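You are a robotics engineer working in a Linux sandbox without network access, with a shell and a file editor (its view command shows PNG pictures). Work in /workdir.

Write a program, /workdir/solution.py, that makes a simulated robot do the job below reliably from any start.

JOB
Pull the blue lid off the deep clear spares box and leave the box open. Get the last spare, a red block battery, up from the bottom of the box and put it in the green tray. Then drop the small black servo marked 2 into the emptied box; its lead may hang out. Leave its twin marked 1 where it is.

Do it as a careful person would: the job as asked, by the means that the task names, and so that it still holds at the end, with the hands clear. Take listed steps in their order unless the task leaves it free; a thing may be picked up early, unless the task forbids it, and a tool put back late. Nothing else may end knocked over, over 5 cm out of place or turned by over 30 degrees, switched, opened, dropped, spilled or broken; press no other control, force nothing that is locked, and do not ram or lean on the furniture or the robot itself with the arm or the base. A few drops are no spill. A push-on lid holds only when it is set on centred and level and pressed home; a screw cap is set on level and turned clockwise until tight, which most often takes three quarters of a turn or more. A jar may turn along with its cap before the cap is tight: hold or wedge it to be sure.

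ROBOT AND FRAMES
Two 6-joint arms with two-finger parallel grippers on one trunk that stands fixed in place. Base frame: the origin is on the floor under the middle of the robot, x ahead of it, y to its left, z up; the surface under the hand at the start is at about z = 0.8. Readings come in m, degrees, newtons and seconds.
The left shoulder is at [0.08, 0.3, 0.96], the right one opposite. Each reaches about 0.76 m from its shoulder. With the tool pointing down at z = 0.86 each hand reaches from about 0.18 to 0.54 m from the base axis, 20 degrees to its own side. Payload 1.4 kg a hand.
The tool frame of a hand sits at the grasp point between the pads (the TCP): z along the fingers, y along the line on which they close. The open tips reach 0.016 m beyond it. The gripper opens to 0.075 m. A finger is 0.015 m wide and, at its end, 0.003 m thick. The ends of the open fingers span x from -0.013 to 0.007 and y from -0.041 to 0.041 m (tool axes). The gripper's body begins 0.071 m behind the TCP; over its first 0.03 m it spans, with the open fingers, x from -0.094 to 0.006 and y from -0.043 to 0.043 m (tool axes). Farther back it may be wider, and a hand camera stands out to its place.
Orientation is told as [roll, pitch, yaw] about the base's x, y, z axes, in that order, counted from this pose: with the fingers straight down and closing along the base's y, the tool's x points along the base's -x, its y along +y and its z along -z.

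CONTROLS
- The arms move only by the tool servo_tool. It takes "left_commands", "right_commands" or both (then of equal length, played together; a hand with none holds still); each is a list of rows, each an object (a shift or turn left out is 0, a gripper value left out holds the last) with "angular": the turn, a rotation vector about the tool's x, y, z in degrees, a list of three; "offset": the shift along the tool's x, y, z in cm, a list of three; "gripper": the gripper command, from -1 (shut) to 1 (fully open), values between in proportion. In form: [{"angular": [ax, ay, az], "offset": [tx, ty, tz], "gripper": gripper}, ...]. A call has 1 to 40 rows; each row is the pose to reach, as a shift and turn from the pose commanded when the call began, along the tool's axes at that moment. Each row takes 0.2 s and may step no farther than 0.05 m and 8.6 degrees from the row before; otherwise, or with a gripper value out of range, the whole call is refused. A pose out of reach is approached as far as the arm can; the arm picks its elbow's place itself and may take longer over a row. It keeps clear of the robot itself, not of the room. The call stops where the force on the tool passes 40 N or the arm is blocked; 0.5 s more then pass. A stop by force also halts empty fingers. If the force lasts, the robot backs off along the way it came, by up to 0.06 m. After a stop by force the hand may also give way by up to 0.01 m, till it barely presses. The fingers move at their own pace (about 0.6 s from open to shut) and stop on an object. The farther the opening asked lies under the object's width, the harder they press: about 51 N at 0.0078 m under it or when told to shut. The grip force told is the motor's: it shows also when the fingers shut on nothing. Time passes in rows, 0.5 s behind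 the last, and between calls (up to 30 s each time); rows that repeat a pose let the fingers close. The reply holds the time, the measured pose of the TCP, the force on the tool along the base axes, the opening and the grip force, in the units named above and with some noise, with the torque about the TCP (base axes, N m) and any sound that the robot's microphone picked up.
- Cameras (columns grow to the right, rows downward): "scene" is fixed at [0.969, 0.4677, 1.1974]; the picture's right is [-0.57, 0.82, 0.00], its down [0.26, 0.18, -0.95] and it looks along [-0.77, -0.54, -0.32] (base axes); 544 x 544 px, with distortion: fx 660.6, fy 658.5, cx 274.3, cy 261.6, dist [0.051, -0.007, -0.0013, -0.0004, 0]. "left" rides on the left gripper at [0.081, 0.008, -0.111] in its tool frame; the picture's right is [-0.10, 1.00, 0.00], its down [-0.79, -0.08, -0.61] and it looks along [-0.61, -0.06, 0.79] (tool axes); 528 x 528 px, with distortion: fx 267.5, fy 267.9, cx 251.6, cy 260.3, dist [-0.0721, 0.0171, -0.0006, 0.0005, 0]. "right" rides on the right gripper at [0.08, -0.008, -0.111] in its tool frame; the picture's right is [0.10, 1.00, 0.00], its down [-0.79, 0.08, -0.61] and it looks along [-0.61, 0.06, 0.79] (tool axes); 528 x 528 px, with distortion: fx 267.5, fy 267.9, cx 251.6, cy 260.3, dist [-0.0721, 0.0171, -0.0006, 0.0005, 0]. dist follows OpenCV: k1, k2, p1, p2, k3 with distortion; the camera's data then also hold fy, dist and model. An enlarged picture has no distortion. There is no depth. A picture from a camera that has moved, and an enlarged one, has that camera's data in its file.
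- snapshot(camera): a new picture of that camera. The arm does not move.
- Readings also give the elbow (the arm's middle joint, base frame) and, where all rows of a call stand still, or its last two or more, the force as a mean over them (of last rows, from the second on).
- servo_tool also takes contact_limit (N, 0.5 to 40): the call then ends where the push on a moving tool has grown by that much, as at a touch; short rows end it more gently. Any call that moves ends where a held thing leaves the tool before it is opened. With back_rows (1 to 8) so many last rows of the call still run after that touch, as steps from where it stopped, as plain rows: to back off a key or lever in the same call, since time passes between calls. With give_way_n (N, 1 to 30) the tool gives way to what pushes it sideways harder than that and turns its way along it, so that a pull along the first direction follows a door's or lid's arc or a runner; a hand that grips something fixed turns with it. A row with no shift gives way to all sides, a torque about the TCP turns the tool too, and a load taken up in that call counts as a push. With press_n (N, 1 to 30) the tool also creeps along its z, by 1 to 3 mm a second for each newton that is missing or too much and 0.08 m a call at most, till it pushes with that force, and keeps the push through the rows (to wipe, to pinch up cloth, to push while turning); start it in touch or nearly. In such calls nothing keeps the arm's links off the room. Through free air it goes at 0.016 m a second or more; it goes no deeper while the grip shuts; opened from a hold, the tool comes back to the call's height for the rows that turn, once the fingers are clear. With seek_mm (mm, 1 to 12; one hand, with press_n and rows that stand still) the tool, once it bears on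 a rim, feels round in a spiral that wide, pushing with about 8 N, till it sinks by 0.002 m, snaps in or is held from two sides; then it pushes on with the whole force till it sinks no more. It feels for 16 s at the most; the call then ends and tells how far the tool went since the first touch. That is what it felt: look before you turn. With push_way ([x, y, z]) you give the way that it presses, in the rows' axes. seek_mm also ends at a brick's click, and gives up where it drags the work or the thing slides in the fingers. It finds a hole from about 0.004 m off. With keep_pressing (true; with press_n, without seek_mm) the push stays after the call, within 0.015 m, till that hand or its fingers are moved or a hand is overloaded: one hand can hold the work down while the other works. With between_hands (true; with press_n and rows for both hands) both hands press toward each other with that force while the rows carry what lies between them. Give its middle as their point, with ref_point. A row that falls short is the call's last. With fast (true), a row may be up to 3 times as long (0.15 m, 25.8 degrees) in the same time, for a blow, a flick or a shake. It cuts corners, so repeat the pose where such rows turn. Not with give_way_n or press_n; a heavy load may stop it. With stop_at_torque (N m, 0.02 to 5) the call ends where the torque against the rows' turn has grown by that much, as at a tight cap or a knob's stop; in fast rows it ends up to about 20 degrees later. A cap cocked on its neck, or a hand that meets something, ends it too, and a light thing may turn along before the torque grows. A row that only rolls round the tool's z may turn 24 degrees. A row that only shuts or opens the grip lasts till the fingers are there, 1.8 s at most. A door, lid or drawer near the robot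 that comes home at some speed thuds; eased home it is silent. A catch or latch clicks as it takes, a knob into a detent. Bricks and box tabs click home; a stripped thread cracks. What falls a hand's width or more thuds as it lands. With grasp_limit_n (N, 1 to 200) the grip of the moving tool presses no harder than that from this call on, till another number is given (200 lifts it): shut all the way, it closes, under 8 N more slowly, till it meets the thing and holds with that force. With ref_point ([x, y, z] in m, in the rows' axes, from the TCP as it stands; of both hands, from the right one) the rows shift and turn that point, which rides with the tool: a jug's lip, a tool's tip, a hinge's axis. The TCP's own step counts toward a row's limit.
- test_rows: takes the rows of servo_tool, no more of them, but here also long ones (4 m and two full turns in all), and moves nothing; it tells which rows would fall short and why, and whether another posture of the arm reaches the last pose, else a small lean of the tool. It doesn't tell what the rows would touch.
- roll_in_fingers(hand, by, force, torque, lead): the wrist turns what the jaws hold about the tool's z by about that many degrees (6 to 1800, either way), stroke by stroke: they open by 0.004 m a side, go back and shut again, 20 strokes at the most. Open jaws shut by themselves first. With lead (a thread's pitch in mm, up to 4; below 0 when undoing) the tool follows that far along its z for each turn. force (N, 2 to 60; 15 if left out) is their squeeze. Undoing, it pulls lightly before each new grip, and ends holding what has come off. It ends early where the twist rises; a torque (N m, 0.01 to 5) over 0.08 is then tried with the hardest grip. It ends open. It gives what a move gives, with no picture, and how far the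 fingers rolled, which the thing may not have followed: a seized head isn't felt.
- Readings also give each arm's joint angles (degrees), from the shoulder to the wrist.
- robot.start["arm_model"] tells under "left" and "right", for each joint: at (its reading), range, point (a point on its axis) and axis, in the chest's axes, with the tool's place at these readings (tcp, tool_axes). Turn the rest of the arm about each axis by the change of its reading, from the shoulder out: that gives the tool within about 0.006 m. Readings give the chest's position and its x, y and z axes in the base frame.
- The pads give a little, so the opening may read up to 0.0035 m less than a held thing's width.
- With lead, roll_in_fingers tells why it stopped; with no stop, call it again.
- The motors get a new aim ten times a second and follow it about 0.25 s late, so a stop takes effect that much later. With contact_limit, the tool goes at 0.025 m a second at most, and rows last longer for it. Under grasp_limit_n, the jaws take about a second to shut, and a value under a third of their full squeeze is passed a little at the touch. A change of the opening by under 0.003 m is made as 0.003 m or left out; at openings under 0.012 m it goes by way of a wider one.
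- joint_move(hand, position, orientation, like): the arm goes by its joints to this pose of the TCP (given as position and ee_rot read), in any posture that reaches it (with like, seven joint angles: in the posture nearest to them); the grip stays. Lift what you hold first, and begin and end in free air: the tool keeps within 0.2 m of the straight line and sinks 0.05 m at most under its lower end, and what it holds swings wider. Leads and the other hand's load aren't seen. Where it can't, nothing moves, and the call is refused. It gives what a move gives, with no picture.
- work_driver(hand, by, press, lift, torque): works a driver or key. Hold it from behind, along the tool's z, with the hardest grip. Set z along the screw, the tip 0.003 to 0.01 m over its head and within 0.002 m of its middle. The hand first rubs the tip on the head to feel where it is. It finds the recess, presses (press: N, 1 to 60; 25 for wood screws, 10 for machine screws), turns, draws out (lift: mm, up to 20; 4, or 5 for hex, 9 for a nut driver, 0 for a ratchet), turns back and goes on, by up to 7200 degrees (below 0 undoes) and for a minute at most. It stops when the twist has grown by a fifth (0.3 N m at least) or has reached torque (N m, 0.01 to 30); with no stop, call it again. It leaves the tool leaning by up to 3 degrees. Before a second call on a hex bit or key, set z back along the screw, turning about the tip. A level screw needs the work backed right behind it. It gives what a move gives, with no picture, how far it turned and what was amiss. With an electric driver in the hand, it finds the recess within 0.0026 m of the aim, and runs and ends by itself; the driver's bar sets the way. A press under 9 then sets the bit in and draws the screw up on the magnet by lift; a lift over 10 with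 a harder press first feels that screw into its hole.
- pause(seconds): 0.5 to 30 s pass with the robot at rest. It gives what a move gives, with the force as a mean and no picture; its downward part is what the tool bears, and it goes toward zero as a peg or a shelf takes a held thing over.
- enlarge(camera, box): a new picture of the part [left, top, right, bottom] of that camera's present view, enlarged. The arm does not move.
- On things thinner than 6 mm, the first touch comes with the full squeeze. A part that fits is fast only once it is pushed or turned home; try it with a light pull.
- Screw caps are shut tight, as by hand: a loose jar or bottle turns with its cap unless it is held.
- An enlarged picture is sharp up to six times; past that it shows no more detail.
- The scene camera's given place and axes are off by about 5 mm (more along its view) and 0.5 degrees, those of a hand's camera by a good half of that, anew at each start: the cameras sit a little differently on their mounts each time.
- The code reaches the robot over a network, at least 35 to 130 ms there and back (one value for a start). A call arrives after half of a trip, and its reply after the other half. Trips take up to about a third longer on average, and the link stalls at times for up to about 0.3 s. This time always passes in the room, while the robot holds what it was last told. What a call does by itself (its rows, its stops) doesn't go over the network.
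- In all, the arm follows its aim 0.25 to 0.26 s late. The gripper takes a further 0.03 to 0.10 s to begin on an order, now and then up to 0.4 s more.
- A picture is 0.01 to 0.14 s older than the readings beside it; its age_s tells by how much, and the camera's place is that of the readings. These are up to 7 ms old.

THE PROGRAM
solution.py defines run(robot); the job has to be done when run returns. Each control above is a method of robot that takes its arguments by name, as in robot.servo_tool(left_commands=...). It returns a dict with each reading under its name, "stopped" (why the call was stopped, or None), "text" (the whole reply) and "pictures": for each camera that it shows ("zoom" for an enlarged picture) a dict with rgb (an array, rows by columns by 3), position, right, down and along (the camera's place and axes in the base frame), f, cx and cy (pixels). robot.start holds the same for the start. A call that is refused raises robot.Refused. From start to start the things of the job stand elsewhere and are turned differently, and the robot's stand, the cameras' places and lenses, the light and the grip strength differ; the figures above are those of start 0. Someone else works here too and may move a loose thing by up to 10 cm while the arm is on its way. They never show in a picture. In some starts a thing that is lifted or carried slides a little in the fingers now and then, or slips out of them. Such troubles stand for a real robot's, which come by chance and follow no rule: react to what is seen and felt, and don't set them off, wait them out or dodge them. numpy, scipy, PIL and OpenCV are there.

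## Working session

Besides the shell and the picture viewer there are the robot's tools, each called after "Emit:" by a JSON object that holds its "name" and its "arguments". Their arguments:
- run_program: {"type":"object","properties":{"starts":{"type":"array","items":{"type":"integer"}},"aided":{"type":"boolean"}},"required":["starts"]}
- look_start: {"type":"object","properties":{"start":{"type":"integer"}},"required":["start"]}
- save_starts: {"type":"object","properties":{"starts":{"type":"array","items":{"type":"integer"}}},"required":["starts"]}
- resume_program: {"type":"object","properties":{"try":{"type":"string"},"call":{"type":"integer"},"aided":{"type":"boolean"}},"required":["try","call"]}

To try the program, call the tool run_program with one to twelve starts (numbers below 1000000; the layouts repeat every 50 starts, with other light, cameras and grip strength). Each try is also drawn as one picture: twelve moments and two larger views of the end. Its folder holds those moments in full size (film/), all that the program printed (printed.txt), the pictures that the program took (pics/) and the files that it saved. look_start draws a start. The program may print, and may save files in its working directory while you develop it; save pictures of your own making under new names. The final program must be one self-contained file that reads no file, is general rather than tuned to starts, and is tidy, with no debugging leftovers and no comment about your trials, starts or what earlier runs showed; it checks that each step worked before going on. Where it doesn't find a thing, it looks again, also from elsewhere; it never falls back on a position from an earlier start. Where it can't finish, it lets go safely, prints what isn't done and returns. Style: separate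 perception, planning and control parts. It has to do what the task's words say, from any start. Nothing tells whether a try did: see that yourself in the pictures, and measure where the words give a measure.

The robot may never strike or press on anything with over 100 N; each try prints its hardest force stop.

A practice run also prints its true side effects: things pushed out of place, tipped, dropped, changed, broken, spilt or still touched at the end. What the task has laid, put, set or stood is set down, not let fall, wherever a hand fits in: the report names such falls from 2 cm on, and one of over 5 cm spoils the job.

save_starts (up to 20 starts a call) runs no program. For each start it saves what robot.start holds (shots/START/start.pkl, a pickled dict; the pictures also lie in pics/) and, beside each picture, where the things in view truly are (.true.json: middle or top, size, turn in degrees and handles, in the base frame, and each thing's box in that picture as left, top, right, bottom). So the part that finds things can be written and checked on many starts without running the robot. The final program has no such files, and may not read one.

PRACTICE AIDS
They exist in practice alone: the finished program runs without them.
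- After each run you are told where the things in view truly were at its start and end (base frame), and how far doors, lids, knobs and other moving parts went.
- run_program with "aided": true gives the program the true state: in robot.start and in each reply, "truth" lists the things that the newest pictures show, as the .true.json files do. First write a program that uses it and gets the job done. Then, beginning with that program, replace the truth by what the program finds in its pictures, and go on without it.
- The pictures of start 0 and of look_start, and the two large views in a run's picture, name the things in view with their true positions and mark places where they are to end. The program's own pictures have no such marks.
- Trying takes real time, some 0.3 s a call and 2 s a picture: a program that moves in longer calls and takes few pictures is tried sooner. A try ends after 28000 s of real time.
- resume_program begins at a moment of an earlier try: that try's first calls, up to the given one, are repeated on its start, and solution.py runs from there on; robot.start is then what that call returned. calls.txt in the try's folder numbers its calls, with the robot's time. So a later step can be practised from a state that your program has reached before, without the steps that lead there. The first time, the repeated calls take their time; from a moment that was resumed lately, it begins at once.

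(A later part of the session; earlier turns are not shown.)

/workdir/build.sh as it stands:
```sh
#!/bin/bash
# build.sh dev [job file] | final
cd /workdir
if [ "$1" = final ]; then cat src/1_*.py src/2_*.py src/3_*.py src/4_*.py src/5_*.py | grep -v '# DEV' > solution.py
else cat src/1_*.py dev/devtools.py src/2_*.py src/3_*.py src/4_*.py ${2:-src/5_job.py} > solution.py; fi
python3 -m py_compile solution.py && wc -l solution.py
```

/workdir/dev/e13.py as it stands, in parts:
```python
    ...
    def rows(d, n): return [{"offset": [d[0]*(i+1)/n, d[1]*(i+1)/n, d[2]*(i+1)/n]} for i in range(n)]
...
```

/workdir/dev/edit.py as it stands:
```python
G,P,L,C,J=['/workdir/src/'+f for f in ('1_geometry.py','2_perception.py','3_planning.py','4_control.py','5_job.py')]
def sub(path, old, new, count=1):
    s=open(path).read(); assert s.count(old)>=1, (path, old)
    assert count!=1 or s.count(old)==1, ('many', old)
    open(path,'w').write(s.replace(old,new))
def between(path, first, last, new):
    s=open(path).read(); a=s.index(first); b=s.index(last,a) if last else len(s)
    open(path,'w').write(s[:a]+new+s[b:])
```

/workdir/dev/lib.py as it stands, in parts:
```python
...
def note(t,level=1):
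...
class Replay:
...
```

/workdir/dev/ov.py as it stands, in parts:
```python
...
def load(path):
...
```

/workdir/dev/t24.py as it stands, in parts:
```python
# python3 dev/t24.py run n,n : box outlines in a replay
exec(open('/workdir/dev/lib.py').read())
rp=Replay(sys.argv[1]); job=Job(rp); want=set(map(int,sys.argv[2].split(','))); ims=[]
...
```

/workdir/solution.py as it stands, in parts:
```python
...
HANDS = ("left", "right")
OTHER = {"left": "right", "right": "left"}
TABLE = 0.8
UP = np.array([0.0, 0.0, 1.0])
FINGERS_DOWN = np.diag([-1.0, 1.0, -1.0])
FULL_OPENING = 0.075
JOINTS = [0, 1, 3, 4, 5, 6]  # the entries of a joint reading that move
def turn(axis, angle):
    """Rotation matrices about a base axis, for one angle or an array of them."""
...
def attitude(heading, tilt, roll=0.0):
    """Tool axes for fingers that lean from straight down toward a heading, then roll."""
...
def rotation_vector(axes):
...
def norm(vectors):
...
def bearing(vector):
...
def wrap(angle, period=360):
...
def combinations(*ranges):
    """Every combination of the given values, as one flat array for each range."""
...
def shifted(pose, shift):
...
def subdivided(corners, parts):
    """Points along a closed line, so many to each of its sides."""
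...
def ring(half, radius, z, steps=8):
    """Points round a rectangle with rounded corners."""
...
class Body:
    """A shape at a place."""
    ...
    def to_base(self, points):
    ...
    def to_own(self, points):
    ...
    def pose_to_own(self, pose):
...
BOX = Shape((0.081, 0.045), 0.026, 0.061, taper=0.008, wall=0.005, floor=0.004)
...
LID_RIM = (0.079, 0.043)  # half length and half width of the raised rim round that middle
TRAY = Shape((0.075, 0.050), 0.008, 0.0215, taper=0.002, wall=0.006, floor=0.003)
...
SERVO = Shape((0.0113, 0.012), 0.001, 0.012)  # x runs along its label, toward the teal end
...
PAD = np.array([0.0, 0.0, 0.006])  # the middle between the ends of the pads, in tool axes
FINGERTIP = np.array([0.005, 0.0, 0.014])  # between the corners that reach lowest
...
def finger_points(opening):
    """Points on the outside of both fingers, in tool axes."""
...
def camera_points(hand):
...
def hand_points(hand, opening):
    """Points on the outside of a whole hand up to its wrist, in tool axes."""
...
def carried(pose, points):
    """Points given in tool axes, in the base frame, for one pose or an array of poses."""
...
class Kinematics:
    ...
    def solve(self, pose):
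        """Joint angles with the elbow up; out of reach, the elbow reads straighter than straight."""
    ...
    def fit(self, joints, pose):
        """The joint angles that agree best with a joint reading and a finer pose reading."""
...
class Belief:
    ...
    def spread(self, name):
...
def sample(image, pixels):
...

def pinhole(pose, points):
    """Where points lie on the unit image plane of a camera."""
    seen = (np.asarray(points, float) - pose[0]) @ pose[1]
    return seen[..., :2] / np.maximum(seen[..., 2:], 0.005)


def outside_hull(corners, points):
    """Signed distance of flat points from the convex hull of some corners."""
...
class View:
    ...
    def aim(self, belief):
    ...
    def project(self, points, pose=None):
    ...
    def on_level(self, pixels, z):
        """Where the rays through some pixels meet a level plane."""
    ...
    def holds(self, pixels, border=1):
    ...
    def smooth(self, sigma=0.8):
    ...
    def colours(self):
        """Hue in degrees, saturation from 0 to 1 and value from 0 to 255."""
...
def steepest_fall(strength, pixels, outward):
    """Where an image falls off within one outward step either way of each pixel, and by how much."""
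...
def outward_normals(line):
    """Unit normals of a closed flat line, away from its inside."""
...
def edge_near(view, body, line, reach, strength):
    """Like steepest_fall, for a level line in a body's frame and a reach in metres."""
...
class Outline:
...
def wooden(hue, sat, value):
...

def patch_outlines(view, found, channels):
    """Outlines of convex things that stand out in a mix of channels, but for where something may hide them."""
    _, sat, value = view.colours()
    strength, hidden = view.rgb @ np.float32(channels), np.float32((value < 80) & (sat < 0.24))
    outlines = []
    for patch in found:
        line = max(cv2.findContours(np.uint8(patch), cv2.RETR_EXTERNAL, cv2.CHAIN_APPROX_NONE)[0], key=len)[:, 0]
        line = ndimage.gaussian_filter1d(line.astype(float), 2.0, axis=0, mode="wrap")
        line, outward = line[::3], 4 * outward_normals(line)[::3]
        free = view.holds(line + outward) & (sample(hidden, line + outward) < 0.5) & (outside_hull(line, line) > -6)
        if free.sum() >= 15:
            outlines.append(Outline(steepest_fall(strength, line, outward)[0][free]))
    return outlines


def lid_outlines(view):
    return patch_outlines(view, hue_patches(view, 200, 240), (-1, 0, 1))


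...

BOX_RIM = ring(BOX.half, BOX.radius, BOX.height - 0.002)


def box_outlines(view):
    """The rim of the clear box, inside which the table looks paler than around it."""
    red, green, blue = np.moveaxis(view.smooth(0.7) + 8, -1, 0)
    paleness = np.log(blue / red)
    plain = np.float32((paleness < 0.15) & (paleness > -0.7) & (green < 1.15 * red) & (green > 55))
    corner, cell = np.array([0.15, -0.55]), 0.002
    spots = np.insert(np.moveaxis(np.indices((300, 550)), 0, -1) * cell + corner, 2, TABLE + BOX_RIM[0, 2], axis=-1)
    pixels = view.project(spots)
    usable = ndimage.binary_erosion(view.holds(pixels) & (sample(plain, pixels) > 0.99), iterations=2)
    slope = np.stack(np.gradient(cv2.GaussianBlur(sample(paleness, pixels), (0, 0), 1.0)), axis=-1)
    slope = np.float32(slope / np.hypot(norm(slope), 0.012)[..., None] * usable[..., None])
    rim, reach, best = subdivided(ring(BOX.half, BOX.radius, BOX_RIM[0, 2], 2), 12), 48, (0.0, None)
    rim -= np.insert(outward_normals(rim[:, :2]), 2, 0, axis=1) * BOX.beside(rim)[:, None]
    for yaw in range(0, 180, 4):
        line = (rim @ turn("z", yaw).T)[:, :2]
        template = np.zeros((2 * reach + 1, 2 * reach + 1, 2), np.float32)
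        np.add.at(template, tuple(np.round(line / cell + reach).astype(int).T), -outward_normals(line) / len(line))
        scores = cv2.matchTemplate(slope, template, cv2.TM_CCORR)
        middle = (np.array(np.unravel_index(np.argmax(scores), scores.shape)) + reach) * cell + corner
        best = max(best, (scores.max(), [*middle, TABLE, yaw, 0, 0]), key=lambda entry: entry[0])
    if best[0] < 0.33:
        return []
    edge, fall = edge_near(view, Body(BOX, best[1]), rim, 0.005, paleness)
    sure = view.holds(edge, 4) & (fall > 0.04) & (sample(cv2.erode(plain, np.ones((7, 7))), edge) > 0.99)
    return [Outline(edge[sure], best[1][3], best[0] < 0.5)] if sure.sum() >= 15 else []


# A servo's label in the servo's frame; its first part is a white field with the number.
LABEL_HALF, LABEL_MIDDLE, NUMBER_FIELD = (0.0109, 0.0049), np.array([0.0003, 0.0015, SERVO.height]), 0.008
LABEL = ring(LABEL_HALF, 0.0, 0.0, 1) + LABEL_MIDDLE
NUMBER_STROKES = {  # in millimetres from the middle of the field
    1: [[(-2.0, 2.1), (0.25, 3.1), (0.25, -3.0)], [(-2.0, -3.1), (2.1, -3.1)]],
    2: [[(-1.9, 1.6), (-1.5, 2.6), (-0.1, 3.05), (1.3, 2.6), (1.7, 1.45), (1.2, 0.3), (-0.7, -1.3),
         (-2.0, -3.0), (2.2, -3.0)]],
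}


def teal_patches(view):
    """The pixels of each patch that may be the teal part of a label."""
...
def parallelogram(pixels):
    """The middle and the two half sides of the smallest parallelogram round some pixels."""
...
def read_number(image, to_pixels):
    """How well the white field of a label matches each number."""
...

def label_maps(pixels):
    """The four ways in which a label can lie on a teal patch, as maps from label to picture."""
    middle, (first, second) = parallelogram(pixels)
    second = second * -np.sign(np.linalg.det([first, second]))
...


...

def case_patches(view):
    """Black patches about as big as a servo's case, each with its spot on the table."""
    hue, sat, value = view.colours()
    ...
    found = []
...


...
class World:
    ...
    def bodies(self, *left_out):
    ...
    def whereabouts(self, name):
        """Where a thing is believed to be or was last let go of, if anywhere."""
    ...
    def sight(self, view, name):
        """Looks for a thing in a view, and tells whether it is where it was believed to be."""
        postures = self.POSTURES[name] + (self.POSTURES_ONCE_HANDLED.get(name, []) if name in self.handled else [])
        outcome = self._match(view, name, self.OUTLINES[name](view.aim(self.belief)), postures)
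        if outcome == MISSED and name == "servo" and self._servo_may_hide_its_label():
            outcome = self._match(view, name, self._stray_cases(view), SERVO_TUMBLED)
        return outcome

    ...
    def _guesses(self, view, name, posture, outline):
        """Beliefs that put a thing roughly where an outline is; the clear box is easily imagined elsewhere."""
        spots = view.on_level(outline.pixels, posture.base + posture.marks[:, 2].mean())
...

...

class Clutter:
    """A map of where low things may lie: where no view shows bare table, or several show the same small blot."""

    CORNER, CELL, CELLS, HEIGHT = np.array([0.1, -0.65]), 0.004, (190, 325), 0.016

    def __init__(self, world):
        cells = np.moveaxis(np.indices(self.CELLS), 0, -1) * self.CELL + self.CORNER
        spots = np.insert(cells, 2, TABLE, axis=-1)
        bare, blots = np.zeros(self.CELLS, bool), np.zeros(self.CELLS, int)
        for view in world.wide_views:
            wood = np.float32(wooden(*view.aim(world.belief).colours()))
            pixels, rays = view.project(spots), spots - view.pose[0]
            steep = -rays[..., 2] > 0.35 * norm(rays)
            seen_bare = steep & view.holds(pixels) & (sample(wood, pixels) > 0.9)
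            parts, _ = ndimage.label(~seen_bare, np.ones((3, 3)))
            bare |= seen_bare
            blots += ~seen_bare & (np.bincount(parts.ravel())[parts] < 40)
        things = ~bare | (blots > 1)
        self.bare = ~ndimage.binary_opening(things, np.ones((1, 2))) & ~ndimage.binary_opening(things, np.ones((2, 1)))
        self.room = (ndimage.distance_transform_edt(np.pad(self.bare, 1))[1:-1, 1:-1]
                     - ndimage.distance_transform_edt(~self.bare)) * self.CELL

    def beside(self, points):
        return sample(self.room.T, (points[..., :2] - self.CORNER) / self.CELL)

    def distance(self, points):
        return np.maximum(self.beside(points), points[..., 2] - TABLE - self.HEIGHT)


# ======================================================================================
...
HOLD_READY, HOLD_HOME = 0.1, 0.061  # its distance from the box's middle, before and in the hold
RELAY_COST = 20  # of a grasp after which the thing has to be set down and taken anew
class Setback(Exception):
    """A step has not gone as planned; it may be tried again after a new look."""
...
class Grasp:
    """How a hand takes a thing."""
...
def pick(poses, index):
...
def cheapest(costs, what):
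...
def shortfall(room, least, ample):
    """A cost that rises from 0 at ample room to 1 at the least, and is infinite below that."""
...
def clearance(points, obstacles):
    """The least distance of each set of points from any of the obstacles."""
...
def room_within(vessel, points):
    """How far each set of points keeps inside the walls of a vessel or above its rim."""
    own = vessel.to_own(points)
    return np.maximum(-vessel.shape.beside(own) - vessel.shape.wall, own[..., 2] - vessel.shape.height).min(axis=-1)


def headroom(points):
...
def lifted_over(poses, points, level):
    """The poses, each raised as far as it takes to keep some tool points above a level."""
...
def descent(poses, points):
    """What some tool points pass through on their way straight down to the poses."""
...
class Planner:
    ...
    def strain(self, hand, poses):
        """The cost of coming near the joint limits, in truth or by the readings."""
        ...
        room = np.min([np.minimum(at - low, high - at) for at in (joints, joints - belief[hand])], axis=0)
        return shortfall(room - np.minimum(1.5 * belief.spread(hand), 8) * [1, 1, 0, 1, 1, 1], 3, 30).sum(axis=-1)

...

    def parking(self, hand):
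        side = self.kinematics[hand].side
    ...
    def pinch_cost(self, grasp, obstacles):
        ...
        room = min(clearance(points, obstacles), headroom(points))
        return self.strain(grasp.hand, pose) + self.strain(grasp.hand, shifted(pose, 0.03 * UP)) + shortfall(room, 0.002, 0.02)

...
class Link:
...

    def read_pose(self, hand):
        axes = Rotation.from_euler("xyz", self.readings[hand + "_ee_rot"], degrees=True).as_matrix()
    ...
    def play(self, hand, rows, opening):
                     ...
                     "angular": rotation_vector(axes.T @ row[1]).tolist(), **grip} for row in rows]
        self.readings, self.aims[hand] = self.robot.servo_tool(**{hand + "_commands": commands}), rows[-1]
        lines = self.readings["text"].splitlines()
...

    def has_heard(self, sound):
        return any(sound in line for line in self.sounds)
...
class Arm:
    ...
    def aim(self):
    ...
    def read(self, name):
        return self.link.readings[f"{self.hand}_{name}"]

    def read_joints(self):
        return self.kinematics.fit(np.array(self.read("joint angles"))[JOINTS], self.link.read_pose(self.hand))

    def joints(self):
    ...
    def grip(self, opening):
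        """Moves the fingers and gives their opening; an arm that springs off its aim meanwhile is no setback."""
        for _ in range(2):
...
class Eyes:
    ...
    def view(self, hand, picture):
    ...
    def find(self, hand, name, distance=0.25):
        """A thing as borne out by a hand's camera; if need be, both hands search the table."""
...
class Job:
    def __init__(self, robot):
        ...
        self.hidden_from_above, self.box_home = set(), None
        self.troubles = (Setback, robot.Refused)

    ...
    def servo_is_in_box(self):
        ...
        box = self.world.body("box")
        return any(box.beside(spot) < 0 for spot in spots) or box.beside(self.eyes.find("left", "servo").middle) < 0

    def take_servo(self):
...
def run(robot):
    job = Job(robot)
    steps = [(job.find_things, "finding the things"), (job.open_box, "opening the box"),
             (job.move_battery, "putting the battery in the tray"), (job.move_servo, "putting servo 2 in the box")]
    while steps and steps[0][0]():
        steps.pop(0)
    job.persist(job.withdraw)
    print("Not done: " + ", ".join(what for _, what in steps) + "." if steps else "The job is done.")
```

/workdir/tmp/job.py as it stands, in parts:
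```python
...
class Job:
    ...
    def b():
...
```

```bash
cd /workdir && rm -rf tmp/src_044 && cp -r src tmp/src_044 && cat > dev/regress.py <<'E'
# python3 dev/regress.py srcdir run... : digest of the commands that a replay sends
import sys
src=sys.argv[1]
exec(open('/workdir/dev/lib.py').read().replace("'src/",f"'{src}/"))
class Spy(Replay):
    def __getattr__(s,name):
        call=Replay.__getattr__(s,name)
        def f(**a):
            for k,v in a.items():
                if k.endswith('_commands'): OUT.append(np.array([r['offset']+r['angular']+[r.get('gripper',9)] for r in v]))
                if k=='box': OUT.append(np.array(v,float))
            return call(**a)
        return f
Recorder=lambda r:r
for name in sys.argv[2:]:
    OUT=[]; t=time.time(); rp=Spy(name)
    try: run(rp)
    except EOFError as e: print(e)
    f=f'/workdir/tmp/reg_{name}.pkl'
    if src!='src': pickle.dump(OUT,open(f,'wb')); print(name,len(OUT),'saved',rp.i,len(rp.R)-1,round(time.time()-t))
    else:
        old=pickle.load(open(f,'rb')); d=[np.abs(a-b).max() if a.shape==b.shape else 99 for a,b in zip(old,OUT)]
        print(name,len(old),len(OUT),'max diff',max(d),'first',next((i for i,x in enumerate(d) if x>1e-3),None))
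E
python3 dev/regress.py tmp/src_044 044_start1026 044_start1011 044_start1008
python3 - <<'E'
exec(open('dev/edit.py').read())
# ---------------- perception
between(P,'def patch_outlines(view, found, channels):','def lid_outlines','''def contour(patch):
    """A smooth closed line round a patch."""
    lines, _ = cv2.findContours(np.uint8(patch), cv2.RETR_EXTERNAL, cv2.CHAIN_APPROX_NONE)
    return ndimage.gaussian_filter1d(max(lines, key=len)[:, 0].astype(float), 2.0, axis=0, mode="wrap")


def patch_outlines(view, found, channels):
    """Outlines of convex things that stand out in a mix of channels, as far as nothing hides them."""
    _, sat, value = view.colours()
    strength, hand = view.rgb @ np.float32(channels), np.float32((value < 80) & (sat < 0.24))
    outlines = []
    for line in map(contour, found):
        line, outward = line[::3], 4 * outward_normals(line)[::3]
        convex = outside_hull(line, line) > -6
        free = convex & view.holds(line + outward) & (sample(hand, line + outward) < 0.5)
        if free.sum() >= 15:
            outlines.append(Outline(steepest_fall(strength, line, outward)[0][free]))
    return outlines


''')
between(P,'BOX_RIM = ring(','''# A servo's label''','''BOX_RIM = ring(BOX.half, BOX.radius, BOX.height - 0.002)


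def likeliest_rim(view, rim, paleness, plain):
    """The place on the table where the box's rim best matches a fall in paleness, and how well."""
    grid, reach = Grid((0.15, -0.55), 0.002, (300, 550)), 48
    pixels = view.project(grid.spots(TABLE + rim[0, 2]))
    usable = ndimage.binary_erosion(view.holds(pixels) & (sample(plain, pixels) > 0.99), iterations=2)
    slope = np.stack(np.gradient(cv2.GaussianBlur(sample(paleness, pixels), (0, 0), 1.0)), axis=-1)
    slope = np.float32(slope / np.hypot(norm(slope), 0.012)[..., None] * usable[..., None])
    matches = []
    for yaw in range(0, 180, 4):
        line = (rim @ turn("z", yaw).T)[:, :2]
        cells = np.round(line / grid.cell + reach).astype(int)
        template = np.zeros((2 * reach + 1, 2 * reach + 1, 2), np.float32)
        np.add.at(template, tuple(cells.T), -outward_normals(line) / len(line))
        scores = cv2.matchTemplate(slope, template, cv2.TM_CCORR)
        middle = np.array(np.unravel_index(np.argmax(scores), scores.shape)) + reach
        matches.append(([*grid.corner + grid.cell * middle, TABLE, yaw, 0, 0], scores.max()))
    return max(matches, key=lambda match: match[1])


def box_outlines(view):
    """The rim of the clear box, inside which the table looks paler than around it."""
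    red, green, blue = np.moveaxis(view.smooth(0.7) + 8, -1, 0)
    paleness = np.log(blue / red)
    plain = np.float32((paleness < 0.15) & (paleness > -0.7) & (green < 1.15 * red) & (green > 55))
    rim = subdivided(ring(BOX.half, BOX.radius, BOX_RIM[0, 2], 2), 12)
    rim[:, :2] -= outward_normals(rim[:, :2]) * BOX.beside(rim)[:, None]
    place, score = likeliest_rim(view, rim, paleness, plain)
    note(f"box score {score:.2f}")  # DEV
    if score < 0.33:
        return []
    edge, fall = edge_near(view, Body(BOX, place), rim, 0.005, paleness)
    sure = view.holds(edge, 4) & (fall > 0.04) & (sample(cv2.erode(plain, np.ones((7, 7))), edge) > 0.99)
    return [Outline(edge[sure], place[3], faint=score < 0.5)] if sure.sum() >= 15 else []


''')
sub(P,'''def pinhole(pose, points):''','''class Grid:
    """Square cells over the table."""

    def __init__(self, corner, cell, counts):
        self.corner, self.cell, self.counts = np.array(corner), cell, counts

    def spots(self, z):
        return np.insert(np.moveaxis(np.indices(self.counts), 0, -1) * self.cell + self.corner, 2, z, axis=-1)

    def read(self, values, points):
        return sample(values.T, (points[..., :2] - self.corner) / self.cell)


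def pinhole(pose, points):''')
between(P,'def label_maps(pixels):','def case_patches','''def label_to_pixels(middle, sides, points):
    """Where points of a label lie in a picture, given the middle and the half sides of its teal part."""
    teal_middle = np.array([NUMBER_FIELD / 2, 0])
    return middle + (points - teal_middle) / (LABEL_HALF - teal_middle) @ np.array(sides)


def read_label(image, pixels):
    """Of the four ways in which a label can lie on a teal patch, the one that reads best, with its scores."""
    middle, (first, second) = parallelogram(pixels)
    second = second * -np.sign(np.linalg.det([first, second]))
    ways = [partial(label_to_pixels, middle, sides)
            for sides in ([first, second], [second, -first], [-first, -second], [-second, first])]
    return max([(way, read_number(image, way)) for way in ways], key=lambda read: max(read[1].values()))


def label_outlines(view, number):
    """The outline of the servo label that bears a number."""
    red, green, blue = np.moveaxis(view.smooth(1.0), -1, 0)
    line, outlines = subdivided(LABEL - LABEL_MIDDLE, 14)[:, :2], []
    white = line[:, :1] < NUMBER_FIELD - LABEL_HALF[0]
    for pixels in teal_patches(view):
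        to_pixels, scores = read_label(green, pixels)
        note(f"label {pixels.mean(0).round()} {scores[1]:.2f} {scores[2]:.2f}")  # DEV
        rival = max(score for other, score in scores.items() if other != number)
        if scores[number] < max(0.65, rival + 0.15):
            continue
        guess = to_pixels(line), to_pixels(line + 0.0012 * outward_normals(line)) - to_pixels(line)
        edge = np.where(white, *[steepest_fall(image, *guess)[0] for image in (blue, green + blue - 2 * red)])
        start, end = view.on_level(to_pixels(np.array([[0, 0], [0.01, 0]])), TABLE + SERVO.height)
        if view.holds(edge, 4).all():
            outlines.append(Outline(edge, bearing(end - start)))
    return outlines


''')
sub(P,'''        postures = self.POSTURES[name] + (self.POSTURES_ONCE_HANDLED.get(name, []) if name in self.handled else [])
''','''        postures = self.POSTURES[name]
        if name in self.handled:
            postures = postures + self.POSTURES_ONCE_HANDLED.get(name, [])
''')
sub(P,'''"""Beliefs that put a thing roughly where an outline is; the clear box is easily imagined elsewhere."""''','''"""Beliefs that put a thing roughly where an outline is; the clear box is easily imagined afar."""''')
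between(P,'class Clutter:',None,'''class Clutter:
    """Where low things may lie: where no view shows bare table, or several show the same small blot."""

    GRID, HEIGHT = Grid((0.1, -0.65), 0.004, (190, 325)), 0.016

    def __init__(self, world):
        shown = np.array([self._shown_bare(view.aim(world.belief)) for view in world.wide_views])
        things = ~shown.any(axis=0) | (sum(map(self._blots, shown)) > 1)
        things = np.any([ndimage.binary_opening(things, np.ones(pair)) for pair in ((1, 2), (2, 1))], axis=0)
        outside = ndimage.distance_transform_edt(np.pad(~things, 1))[1:-1, 1:-1]
        self.room = (outside - ndimage.distance_transform_edt(things)) * self.GRID.cell

    def _shown_bare(self, view):
        spots = self.GRID.spots(TABLE)
        pixels, rays = view.project(spots), spots - view.pose[0]
        steep = -rays[..., 2] > 0.35 * norm(rays)
        return steep & view.holds(pixels) & (sample(np.float32(wooden(*view.colours())), pixels) > 0.9)

    @staticmethod
    def _blots(bare):
        parts, _ = ndimage.label(~bare, np.ones((3, 3)))
        return ~bare & (np.bincount(parts.ravel())[parts] < 40)

    def beside(self, points):
        return self.GRID.read(self.room, points)

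    def distance(self, points):
        return np.maximum(self.beside(points), points[..., 2] - TABLE - self.HEIGHT)
''')
# ---------------- planning
sub(L,'''    own = vessel.to_own(points)
    return np.maximum(-vessel.shape.beside(own) - vessel.shape.wall, own[..., 2] - vessel.shape.height).min(axis=-1)
''','''    own, shape = vessel.to_own(points), vessel.shape
    return np.maximum(-shape.beside(own) - shape.wall, own[..., 2] - shape.height).min(axis=-1)
''')
between(L,'''        return shortfall(room - np.minimum(1.5''','''    def parking''','''        doubt = np.minimum(1.5 * belief.spread(hand), 8) * [1, 1, 0, 1, 1, 1]
        return shortfall(room - doubt, 3, 30).sum(axis=-1)

    def strain_from_above(self, hand, poses, height, weight=1.0):
        return self.strain(hand, poses) + weight * self.strain(hand, shifted(poses, height * UP))

    def reach_cost(self, hand, spots, tilt=25):
        """The strain of working at some spots, with the fingers leaning away from the shoulder."""
        axes = attitude(bearing(spots - self.kinematics[hand].base), tilt)
        return self.strain(hand, (spots + 0.02 * UP, axes))

''')
between(L,'''        return self.strain(grasp.hand, pose) + self.strain(grasp''',None,'''        return self.strain_from_above(grasp.hand, pose, 0.03) + shortfall(room, 0.002, 0.02)

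    def hold_cost(self, hand, end, obstacles):
        lid = self.world.body("lid")
        if end * lid.axes[1, 0] * self.kinematics[hand].side < -0.3:
            return np.inf  # the arms would cross
        hold, ready = self.hold(lid, end, HOLD_HOME), self.hold(lid, end, HOLD_READY)
        room = clearance(carried(ready, hand_points(hand, FULL_OPENING)), obstacles)
        return self.strain(hand, hold) + self.strain(hand, ready) + shortfall(room, 0.003, 0.02)

    def lid_pull(self):
        """Which hand holds which end of the shut box, and how the other one pinches the lid."""
        obstacles, options, costs = self.world.bodies("lid", "box", "battery"), [], []
        for holder, end, side, tilt in product(HANDS, (-1, 1), (-1, 1), (44, 48, 52, 56)):
            pinch = self.pinch(OTHER[holder], (end * 0.005, side * LID_RIM[1]), 90 - 90 * end, tilt)
            options.append((holder, end, pinch))
            costs.append(self.hold_cost(holder, end, obstacles) + self.pinch_cost(pinch, obstacles)
                         + ((tilt - 48) / 12) ** 2)
        return options[cheapest(costs, "hold the box and pinch its lid")]

    def loose_lid_pinch(self):
        """The pinch that lifts a loose lid; by preference at a part of the rim not tried before."""
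        obstacles, grasps, costs = self.world.bodies("lid"), [], []
        sides = [((x, y), 0) for x in (-0.035, 0, 0.035) for y in (-LID_RIM[1], LID_RIM[1])]
        ends = [((x, 0), 90) for x in (-LID_RIM[0], LID_RIM[0])]
        for hand, (spot, along), way, tilt in product(HANDS, sides + ends, (0, 180), range(-12, 61, 12)):
            repeats = sum(norm(spot - tried) < 0.04 for tried in self.pinched)
            grasps.append(self.pinch(hand, spot, along + way, tilt))
            costs.append(self.pinch_cost(grasps[-1], obstacles) + ((tilt - 40) / 40) ** 2
                         + 8 * abs(spot[0]) + 0.8 * repeats)
        note(f"loose pinch costs {np.sort(costs)[:4]} {grasps[np.argmin(costs)].hand} {grasps[np.argmin(costs)].pose[0]}")  # DEV
        grasp = grasps[cheapest(costs, "pinch the loose lid")]
        self.pinched.append(grasp.pose[0][:2])
        return grasp

    def table_rest(self, load, other_hand, spot_cost):
        """The pose that sets a load on bare table, on this side of the other hand."""
        body, hand, pose = load.body, load.grasp.hand, load.grasp.pose
        clutter, obstacles = Clutter(self.world), self.world.bodies(load.name)
        x, y, swing = combinations(np.arange(0.25, 0.62, 0.02), np.arange(-0.54, 0.55, 0.02),
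                                   np.arange(-180, 180, 30))
        keep = ((clutter.beside(np.c_[x, y]) > max(body.shape.half[1], 0.03))
                & (self.kinematics[hand].side * (y - other_hand[1]) > 0.25))
        if not keep.any():
            raise Setback(f"found no bare table for the {load.name}")
        spots, axes = np.c_[x, y, 0 * x + TABLE][keep], turn("z", body.yaw + swing[keep])
        poses = spots + axes @ pose[0], axes @ pose[1]
        edge = carried((spots, axes), body.shape.skin())
        hand_room = clearance(carried(poses, hand_points(hand, load.grasp.opening)), obstacles + [clutter])
        costs = (self.strain(hand, poses) + shortfall(clutter.beside(edge).min(axis=1), 0.004, 0.03)
                 + 2 * shortfall(clearance(edge, obstacles), 0.015, 0.07) + shortfall(hand_room, 0.005, 0.03)
                 + spot_cost(spots) + (swing[keep] / 120) ** 2)
        note(f"table rest {spots[np.argmin(costs)]}")  # DEV
        return pick(poses, cheapest(costs, f"set the {load.name} down"))

    def lid_rest(self, load, other_hand):
        """Where the lid will not hinder the work with the servo."""
        servo = self.world.whereabouts("servo")
        on_the_way = (servo + self.world.body("box").position) / 2

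        def spot_cost(spots):
            hindrance = sum(shortfall(norm(spots - spot), 0.1, 0.25) for spot in (servo, on_the_way))
            return 1.5 * norm(spots - load.body.position) + 3 * hindrance

        return self.table_rest(load, other_hand, spot_cost)

    def relay_rest(self, load, other_hand):
        """Where the other hand can take a load over."""
        return self.table_rest(load, other_hand, partial(self.reach_cost, OTHER[load.grasp.hand]))

    def tray_rests(self, grasp):
        """Poses that stand a grasped thing in the middle of the tray, and their costs."""
        hand, pose, axes = grasp.hand, grasp.pose, turn("z", np.arange(0, 360, 10))
        poses = self.world.body("tray").to_base([0, 0, TRAY.floor]) + axes @ pose[0], axes @ pose[1]
        points = carried(poses, hand_points(hand, grasp.opening))
        room = np.minimum(clearance(points, self.world.bodies("battery")) + 0.002,
                          headroom(carried(poses, camera_points(hand))) - Clutter.HEIGHT)
        return poses, self.strain_from_above(hand, poses, 0.04) + shortfall(room, 0, 0.012)

    def tray_rest(self, load):
        poses, costs = self.tray_rests(load.grasp)
        return pick(poses, cheapest(costs, "reach into the tray"))

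    def battery_grasps(self, hand, quarter, margin):
        """The best grasps from one side of the battery, with their costs.

        Close to a wall, the fingers may stand off centre and lean away from it.
        """
        battery, box = self.world.body("battery"), self.world.body("box")
        half, heading = battery.shape.half, turn("z", battery.yaw + 90 * quarter)
        width = 2 * half[1 - quarter % 2]
        opening, tips = width + margin, finger_points(width + margin)
        along, aside, depth, tilt, lean = combinations((-0.4, 0, 0.4), (-1, 0, 1), (0.012, 0.018),
                                                       np.arange(0, 56, 5), (-14, 0, 14))
        axes = heading @ turn("x", lean) @ attitude(0, tilt)
        pads = battery.to_base(np.c_[along * half[0], 0 * along, battery.shape.height - depth])
        pads += np.outer(aside * (margin / 2 - 0.003), heading[:, 1])
        poses = lifted_over((pads - axes @ PAD, axes), tips, battery.position[2] + 0.003)
        costs = (self.strain_from_above(hand, poses, 0.07) + 4 * along ** 2 + 0.8 * aside ** 2
                 + (lean / 12) ** 2 + (tilt / 70) ** 2 + (width / 0.04) ** 4
                 + 100 * (0.02 - margin) + 40 * (0.018 - depth))
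        poses, costs = pick(poses, np.isfinite(costs)), costs[np.isfinite(costs)]
        room = clearance(descent(poses, hand_points(hand, opening)), self.world.bodies("battery"))
        if box.beside(battery.middle) < 0:
            room = np.minimum(room, room_within(box, descent(poses, tips)))
        costs += 4 * shortfall(room, -0.007, 0.008)
        for best in np.argsort(costs)[:6]:
            pose = battery.pose_to_own(pick(poses, best))
            yield Grasp(hand, pose, opening, (width - 0.007, width + 0.005)), costs[best]

    def battery_grasp(self):
        """The grasp that gets the battery from where it is and, if it can, also suits the tray."""
        grasps, costs = [], []
        for hand, quarter, margin in product(HANDS, range(4), (0.02, 0.01)):
            for grasp, cost in self.battery_grasps(hand, quarter, margin):
                grasps.append(grasp)
                costs.append(cost + min(self.tray_rests(grasp)[1].min(), RELAY_COST))
        if costs: note(f"battery costs {np.sort(costs)[:3]} {grasps[np.argmin(costs)].pose[0]} z {grasps[np.argmin(costs)].pose[1][:, 2]}")  # DEV
        return grasps[cheapest(costs, "take the battery")]

    def attitudes_across(self, hand, servo, narrow):
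        """Tool axes whose fingers close across the servo's case, and what their slants cost."""
        swing, tilt, roll = combinations(np.arange(-40, 41, 4), np.arange(0, 63, 2), np.arange(-90, 91, 4))
        axes = attitude(bearing(servo.position - self.kinematics[hand].base) + swing, tilt, roll)
        closing = axes[:, :, 1]
        skew = wrap(bearing(closing) - servo.yaw - 90, 180 if servo.shape is SERVO else 90)
        slope = np.degrees(np.arcsin(closing[:, 2]))
        keep = (np.abs(skew) < 20) & (np.abs(slope) < 20)
        if narrow:
            keep &= closing @ servo.axes[:, 1] > 0
        return axes[keep], ((skew / 15) ** 2 + (slope / 15) ** 2 + (tilt / 60) ** 2)[keep]

    def servo_grasp(self):
        """The grasp across the servo's case; it is narrow where the fingers can keep beside the shaft."""
        servo, obstacles, clutter = self.world.body("servo"), self.world.bodies("servo"), Clutter(self.world)
        level, grasps, costs = servo.position[2] + max(0.001, servo.shape.height - 0.014), [], []
        for hand, narrow in product(HANDS, (True, False) if servo.shape is SERVO else (False,)):
            opening, spot = (0.038, servo.to_base([-0.004, 0, 0])) if narrow else (0.048, servo.position)
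            (axes, cost), tips = self.attitudes_across(hand, servo, narrow), finger_points(opening)
            if not len(axes):
                continue
            poses = lifted_over((spot - axes @ FINGERTIP, axes), tips, level)
            rest = carried(poses, hand_points(hand, opening)[len(tips):])
            room = np.minimum(clearance(rest, obstacles + [clutter]), headroom(rest))
            cost += (self.strain_from_above(hand, poses, 0.03, 0.5) + shortfall(room, -0.003, 0.015)
                     + shortfall(clearance(carried(poses, tips), obstacles), -0.004, 0.008))
            to_box = self.reach_cost(hand, self.world.body("box").position, 50)
            pose = servo.pose_to_own(pick(poses, np.argmin(cost)))
            grasps.append(Grasp(hand, pose, opening, (0.008, 0.035)))
            costs.append(cost.min() + 100 * opening + RELAY_COST * np.isinf(to_box))
            note(f"servo grasp {hand} {opening} cost {costs[-1]:.2f} q {self.kinematics[hand].solve(pick(poses, np.argmin(cost))).round(0)}")  # DEV
        return grasps[cheapest(costs, "take the servo")]

    def box_drop(self, load):
        """The pose that holds a load just over the floor of the box."""
        box, hand, opening, skin = self.world.body("box"), load.grasp.hand, load.grasp.opening, load.skin()
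        along, across, fall, heading, tilt = combinations(
            np.arange(-0.03, 0.031, 0.015), (-0.008, 0, 0.008), (0.006, 0.016),
            np.arange(-90, 91, 15), np.arange(0, 56, 5))
        shell, tips = np.vstack([hand_points(hand, opening), skin]), np.vstack([finger_points(opening), skin])
        spots, axes = box.to_base(np.c_[along, across, 0 * along]), attitude(heading, tilt)
        poses = lifted_over((spots - axes @ skin.mean(axis=0), axes), shell, TABLE + BOX.floor + fall)
        walls = Body(replace(BOX, floor=-1.0), box.place)
        room = np.minimum(clearance(descent(poses, shell), self.world.bodies("box") + [walls]),
                          room_within(box, descent(poses, tips)))
        costs = (self.strain_from_above(hand, poses, 0.05) + 3 * shortfall(room, -0.002, 0.012)
                 + (along / 0.05) ** 2 + 30 * fall)
        best = np.argmin(costs); note(f"box drop cost {costs[best]:.2f} along {along[best]:.3f} {across[best]:.3f} fall {fall[best]} heading {heading[best]} tilt {tilt[best]} room {room[best]:.4f}")  # DEV
        return pick(poses, cheapest(costs, "reach into the box"))
''')
# ---------------- control
between(C,'''    def read_pose(self, hand):''','''    def has_heard''','''    def read(self, hand, name):
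        return self.readings[f"{hand}_{name}"]

    def read_pose(self, hand):
        axes = Rotation.from_euler("xyz", self.read(hand, "ee_rot"), degrees=True).as_matrix()
        return np.array(self.read(hand, "position")), axes @ FINGERS_DOWN

    def play(self, hand, rows, opening):
        """Sends poses in one call; it is a setback if the call ends early."""
        position, axes = self.aims[hand]
        grip = {} if opening is None else {"gripper": float(np.clip(2 * opening / FULL_OPENING - 1, -1, 1))}
        commands = [{"offset": (100 * (row[0] - position) @ axes).tolist(),
                     "angular": rotation_vector(axes.T @ row[1]).tolist(), **grip} for row in rows]
        self.readings = self.robot.servo_tool(**{hand + "_commands": commands})
        self.aims[hand] = rows[-1]
        lines = self.readings["text"].splitlines()
        self.sounds += [line for line in lines if "heard" in line]
        trouble = self.readings["stopped"] or next((line for line in lines if "out of reach" in line), None)
        if trouble:
            note(f"{self.readings['time']} TROUBLE {trouble}")  # DEV
            self.anchor()
            raise Setback(trouble)

    def anchor(self):
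        """Tells both hands to stay where they are, so that their aims are known again."""
        for hand in HANDS:
            self.aims[hand] = self.read_pose(hand)
            with suppress(self.robot.Refused):
                self.readings = self.robot.joint_move(
                    hand=hand, position=self.read(hand, "position"), orientation=self.read(hand, "ee_rot"),
                    like=self.read(hand, "joint angles"))

''')
sub(C,'''        return self.link.readings[f"{self.hand}_{name}"]
''','''        return self.link.read(self.hand, name)
''')
sub(C,'''        return self.kinematics.fit(np.array(self.read("joint angles"))[JOINTS], self.link.read_pose(self.hand))
''','''        joints = np.array(self.read("joint angles"))[JOINTS]
        return self.kinematics.fit(joints, self.link.read_pose(self.hand))
''')
sub(C,'''"""Moves the fingers and gives their opening; an arm that springs off its aim meanwhile is no setback."""''','''"""Moves the fingers and gives their opening; the arm may spring off its aim meanwhile."""''')
# ---------------- job
sub(J,'''        return any(box.beside(spot) < 0 for spot in spots) or box.beside(self.eyes.find("left", "servo").middle) < 0
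''','''        if any(box.beside(spot) < 0 for spot in spots):
            return True
        return box.beside(self.eyes.find("left", "servo").middle) < 0
''')
sub(J,'''    steps = [(job.find_things, "finding the things"), (job.open_box, "opening the box"),
             (job.move_battery, "putting the battery in the tray"), (job.move_servo, "putting servo 2 in the box")]
''','''    steps = [(job.find_things, "finding the things"),
             (job.open_box, "opening the box"),
             (job.move_battery, "putting the battery in the tray"),
             (job.move_servo, "putting servo 2 in the box")]
''')
sub(J,'''(Setback, robot.Refused)''','''(Setback, robot.Refused, np.linalg.LinAlgError, cv2.error)''')
E
./build.sh final && awk 'length>110{print FILENAME":"FNR": "length": "$0}' solution.py | cut -c13-200; python3 dev/regress.py src 044_start1026 044_start1011 044_start1008
```

```text
The job is done.
044_start1026 114 saved 150 150 22
The job is done.
044_start1011 117 saved 151 151 17
The job is done.
044_start1008 107 saved 140 140 17
1986 solution.py
The job is done.
044_start1026 114 114 max diff 0.0 first None
The job is done.
044_start1011 117 117 max diff 0.0 first None
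The job is done.
044_start1008 107 107 max diff 0.0 first None
```

```bash
cd /workdir && ./build.sh dev && cat > dev/sum.sh <<'E'
#!/bin/bash
# dev/sum.sh NNN : troubles and weak spots in the logs of a batch
cd /workdir; grep -H "SETBACK\|SHIFT" runs/$1_*/log.txt | sed 's#runs/##; s#/log.txt##' | cut -c1-170
grep -H "^adopt" runs/$1_*/log.txt | awk '{split($5,m,"="); split($6,a,"="); if (a[2]>20 || m[2]>0.65) print}' | sed 's#runs/##; s#/log.txt##' | cut -c1-110
for f in runs/$1_*/log.txt; do echo -n "$(echo $f | sed 's#.*start##; s#/log.txt##'):$(grep -c '^picture' $f) "; done; echo
E
chmod +x dev/sum.sh
```

```text
2034 solution.py
```

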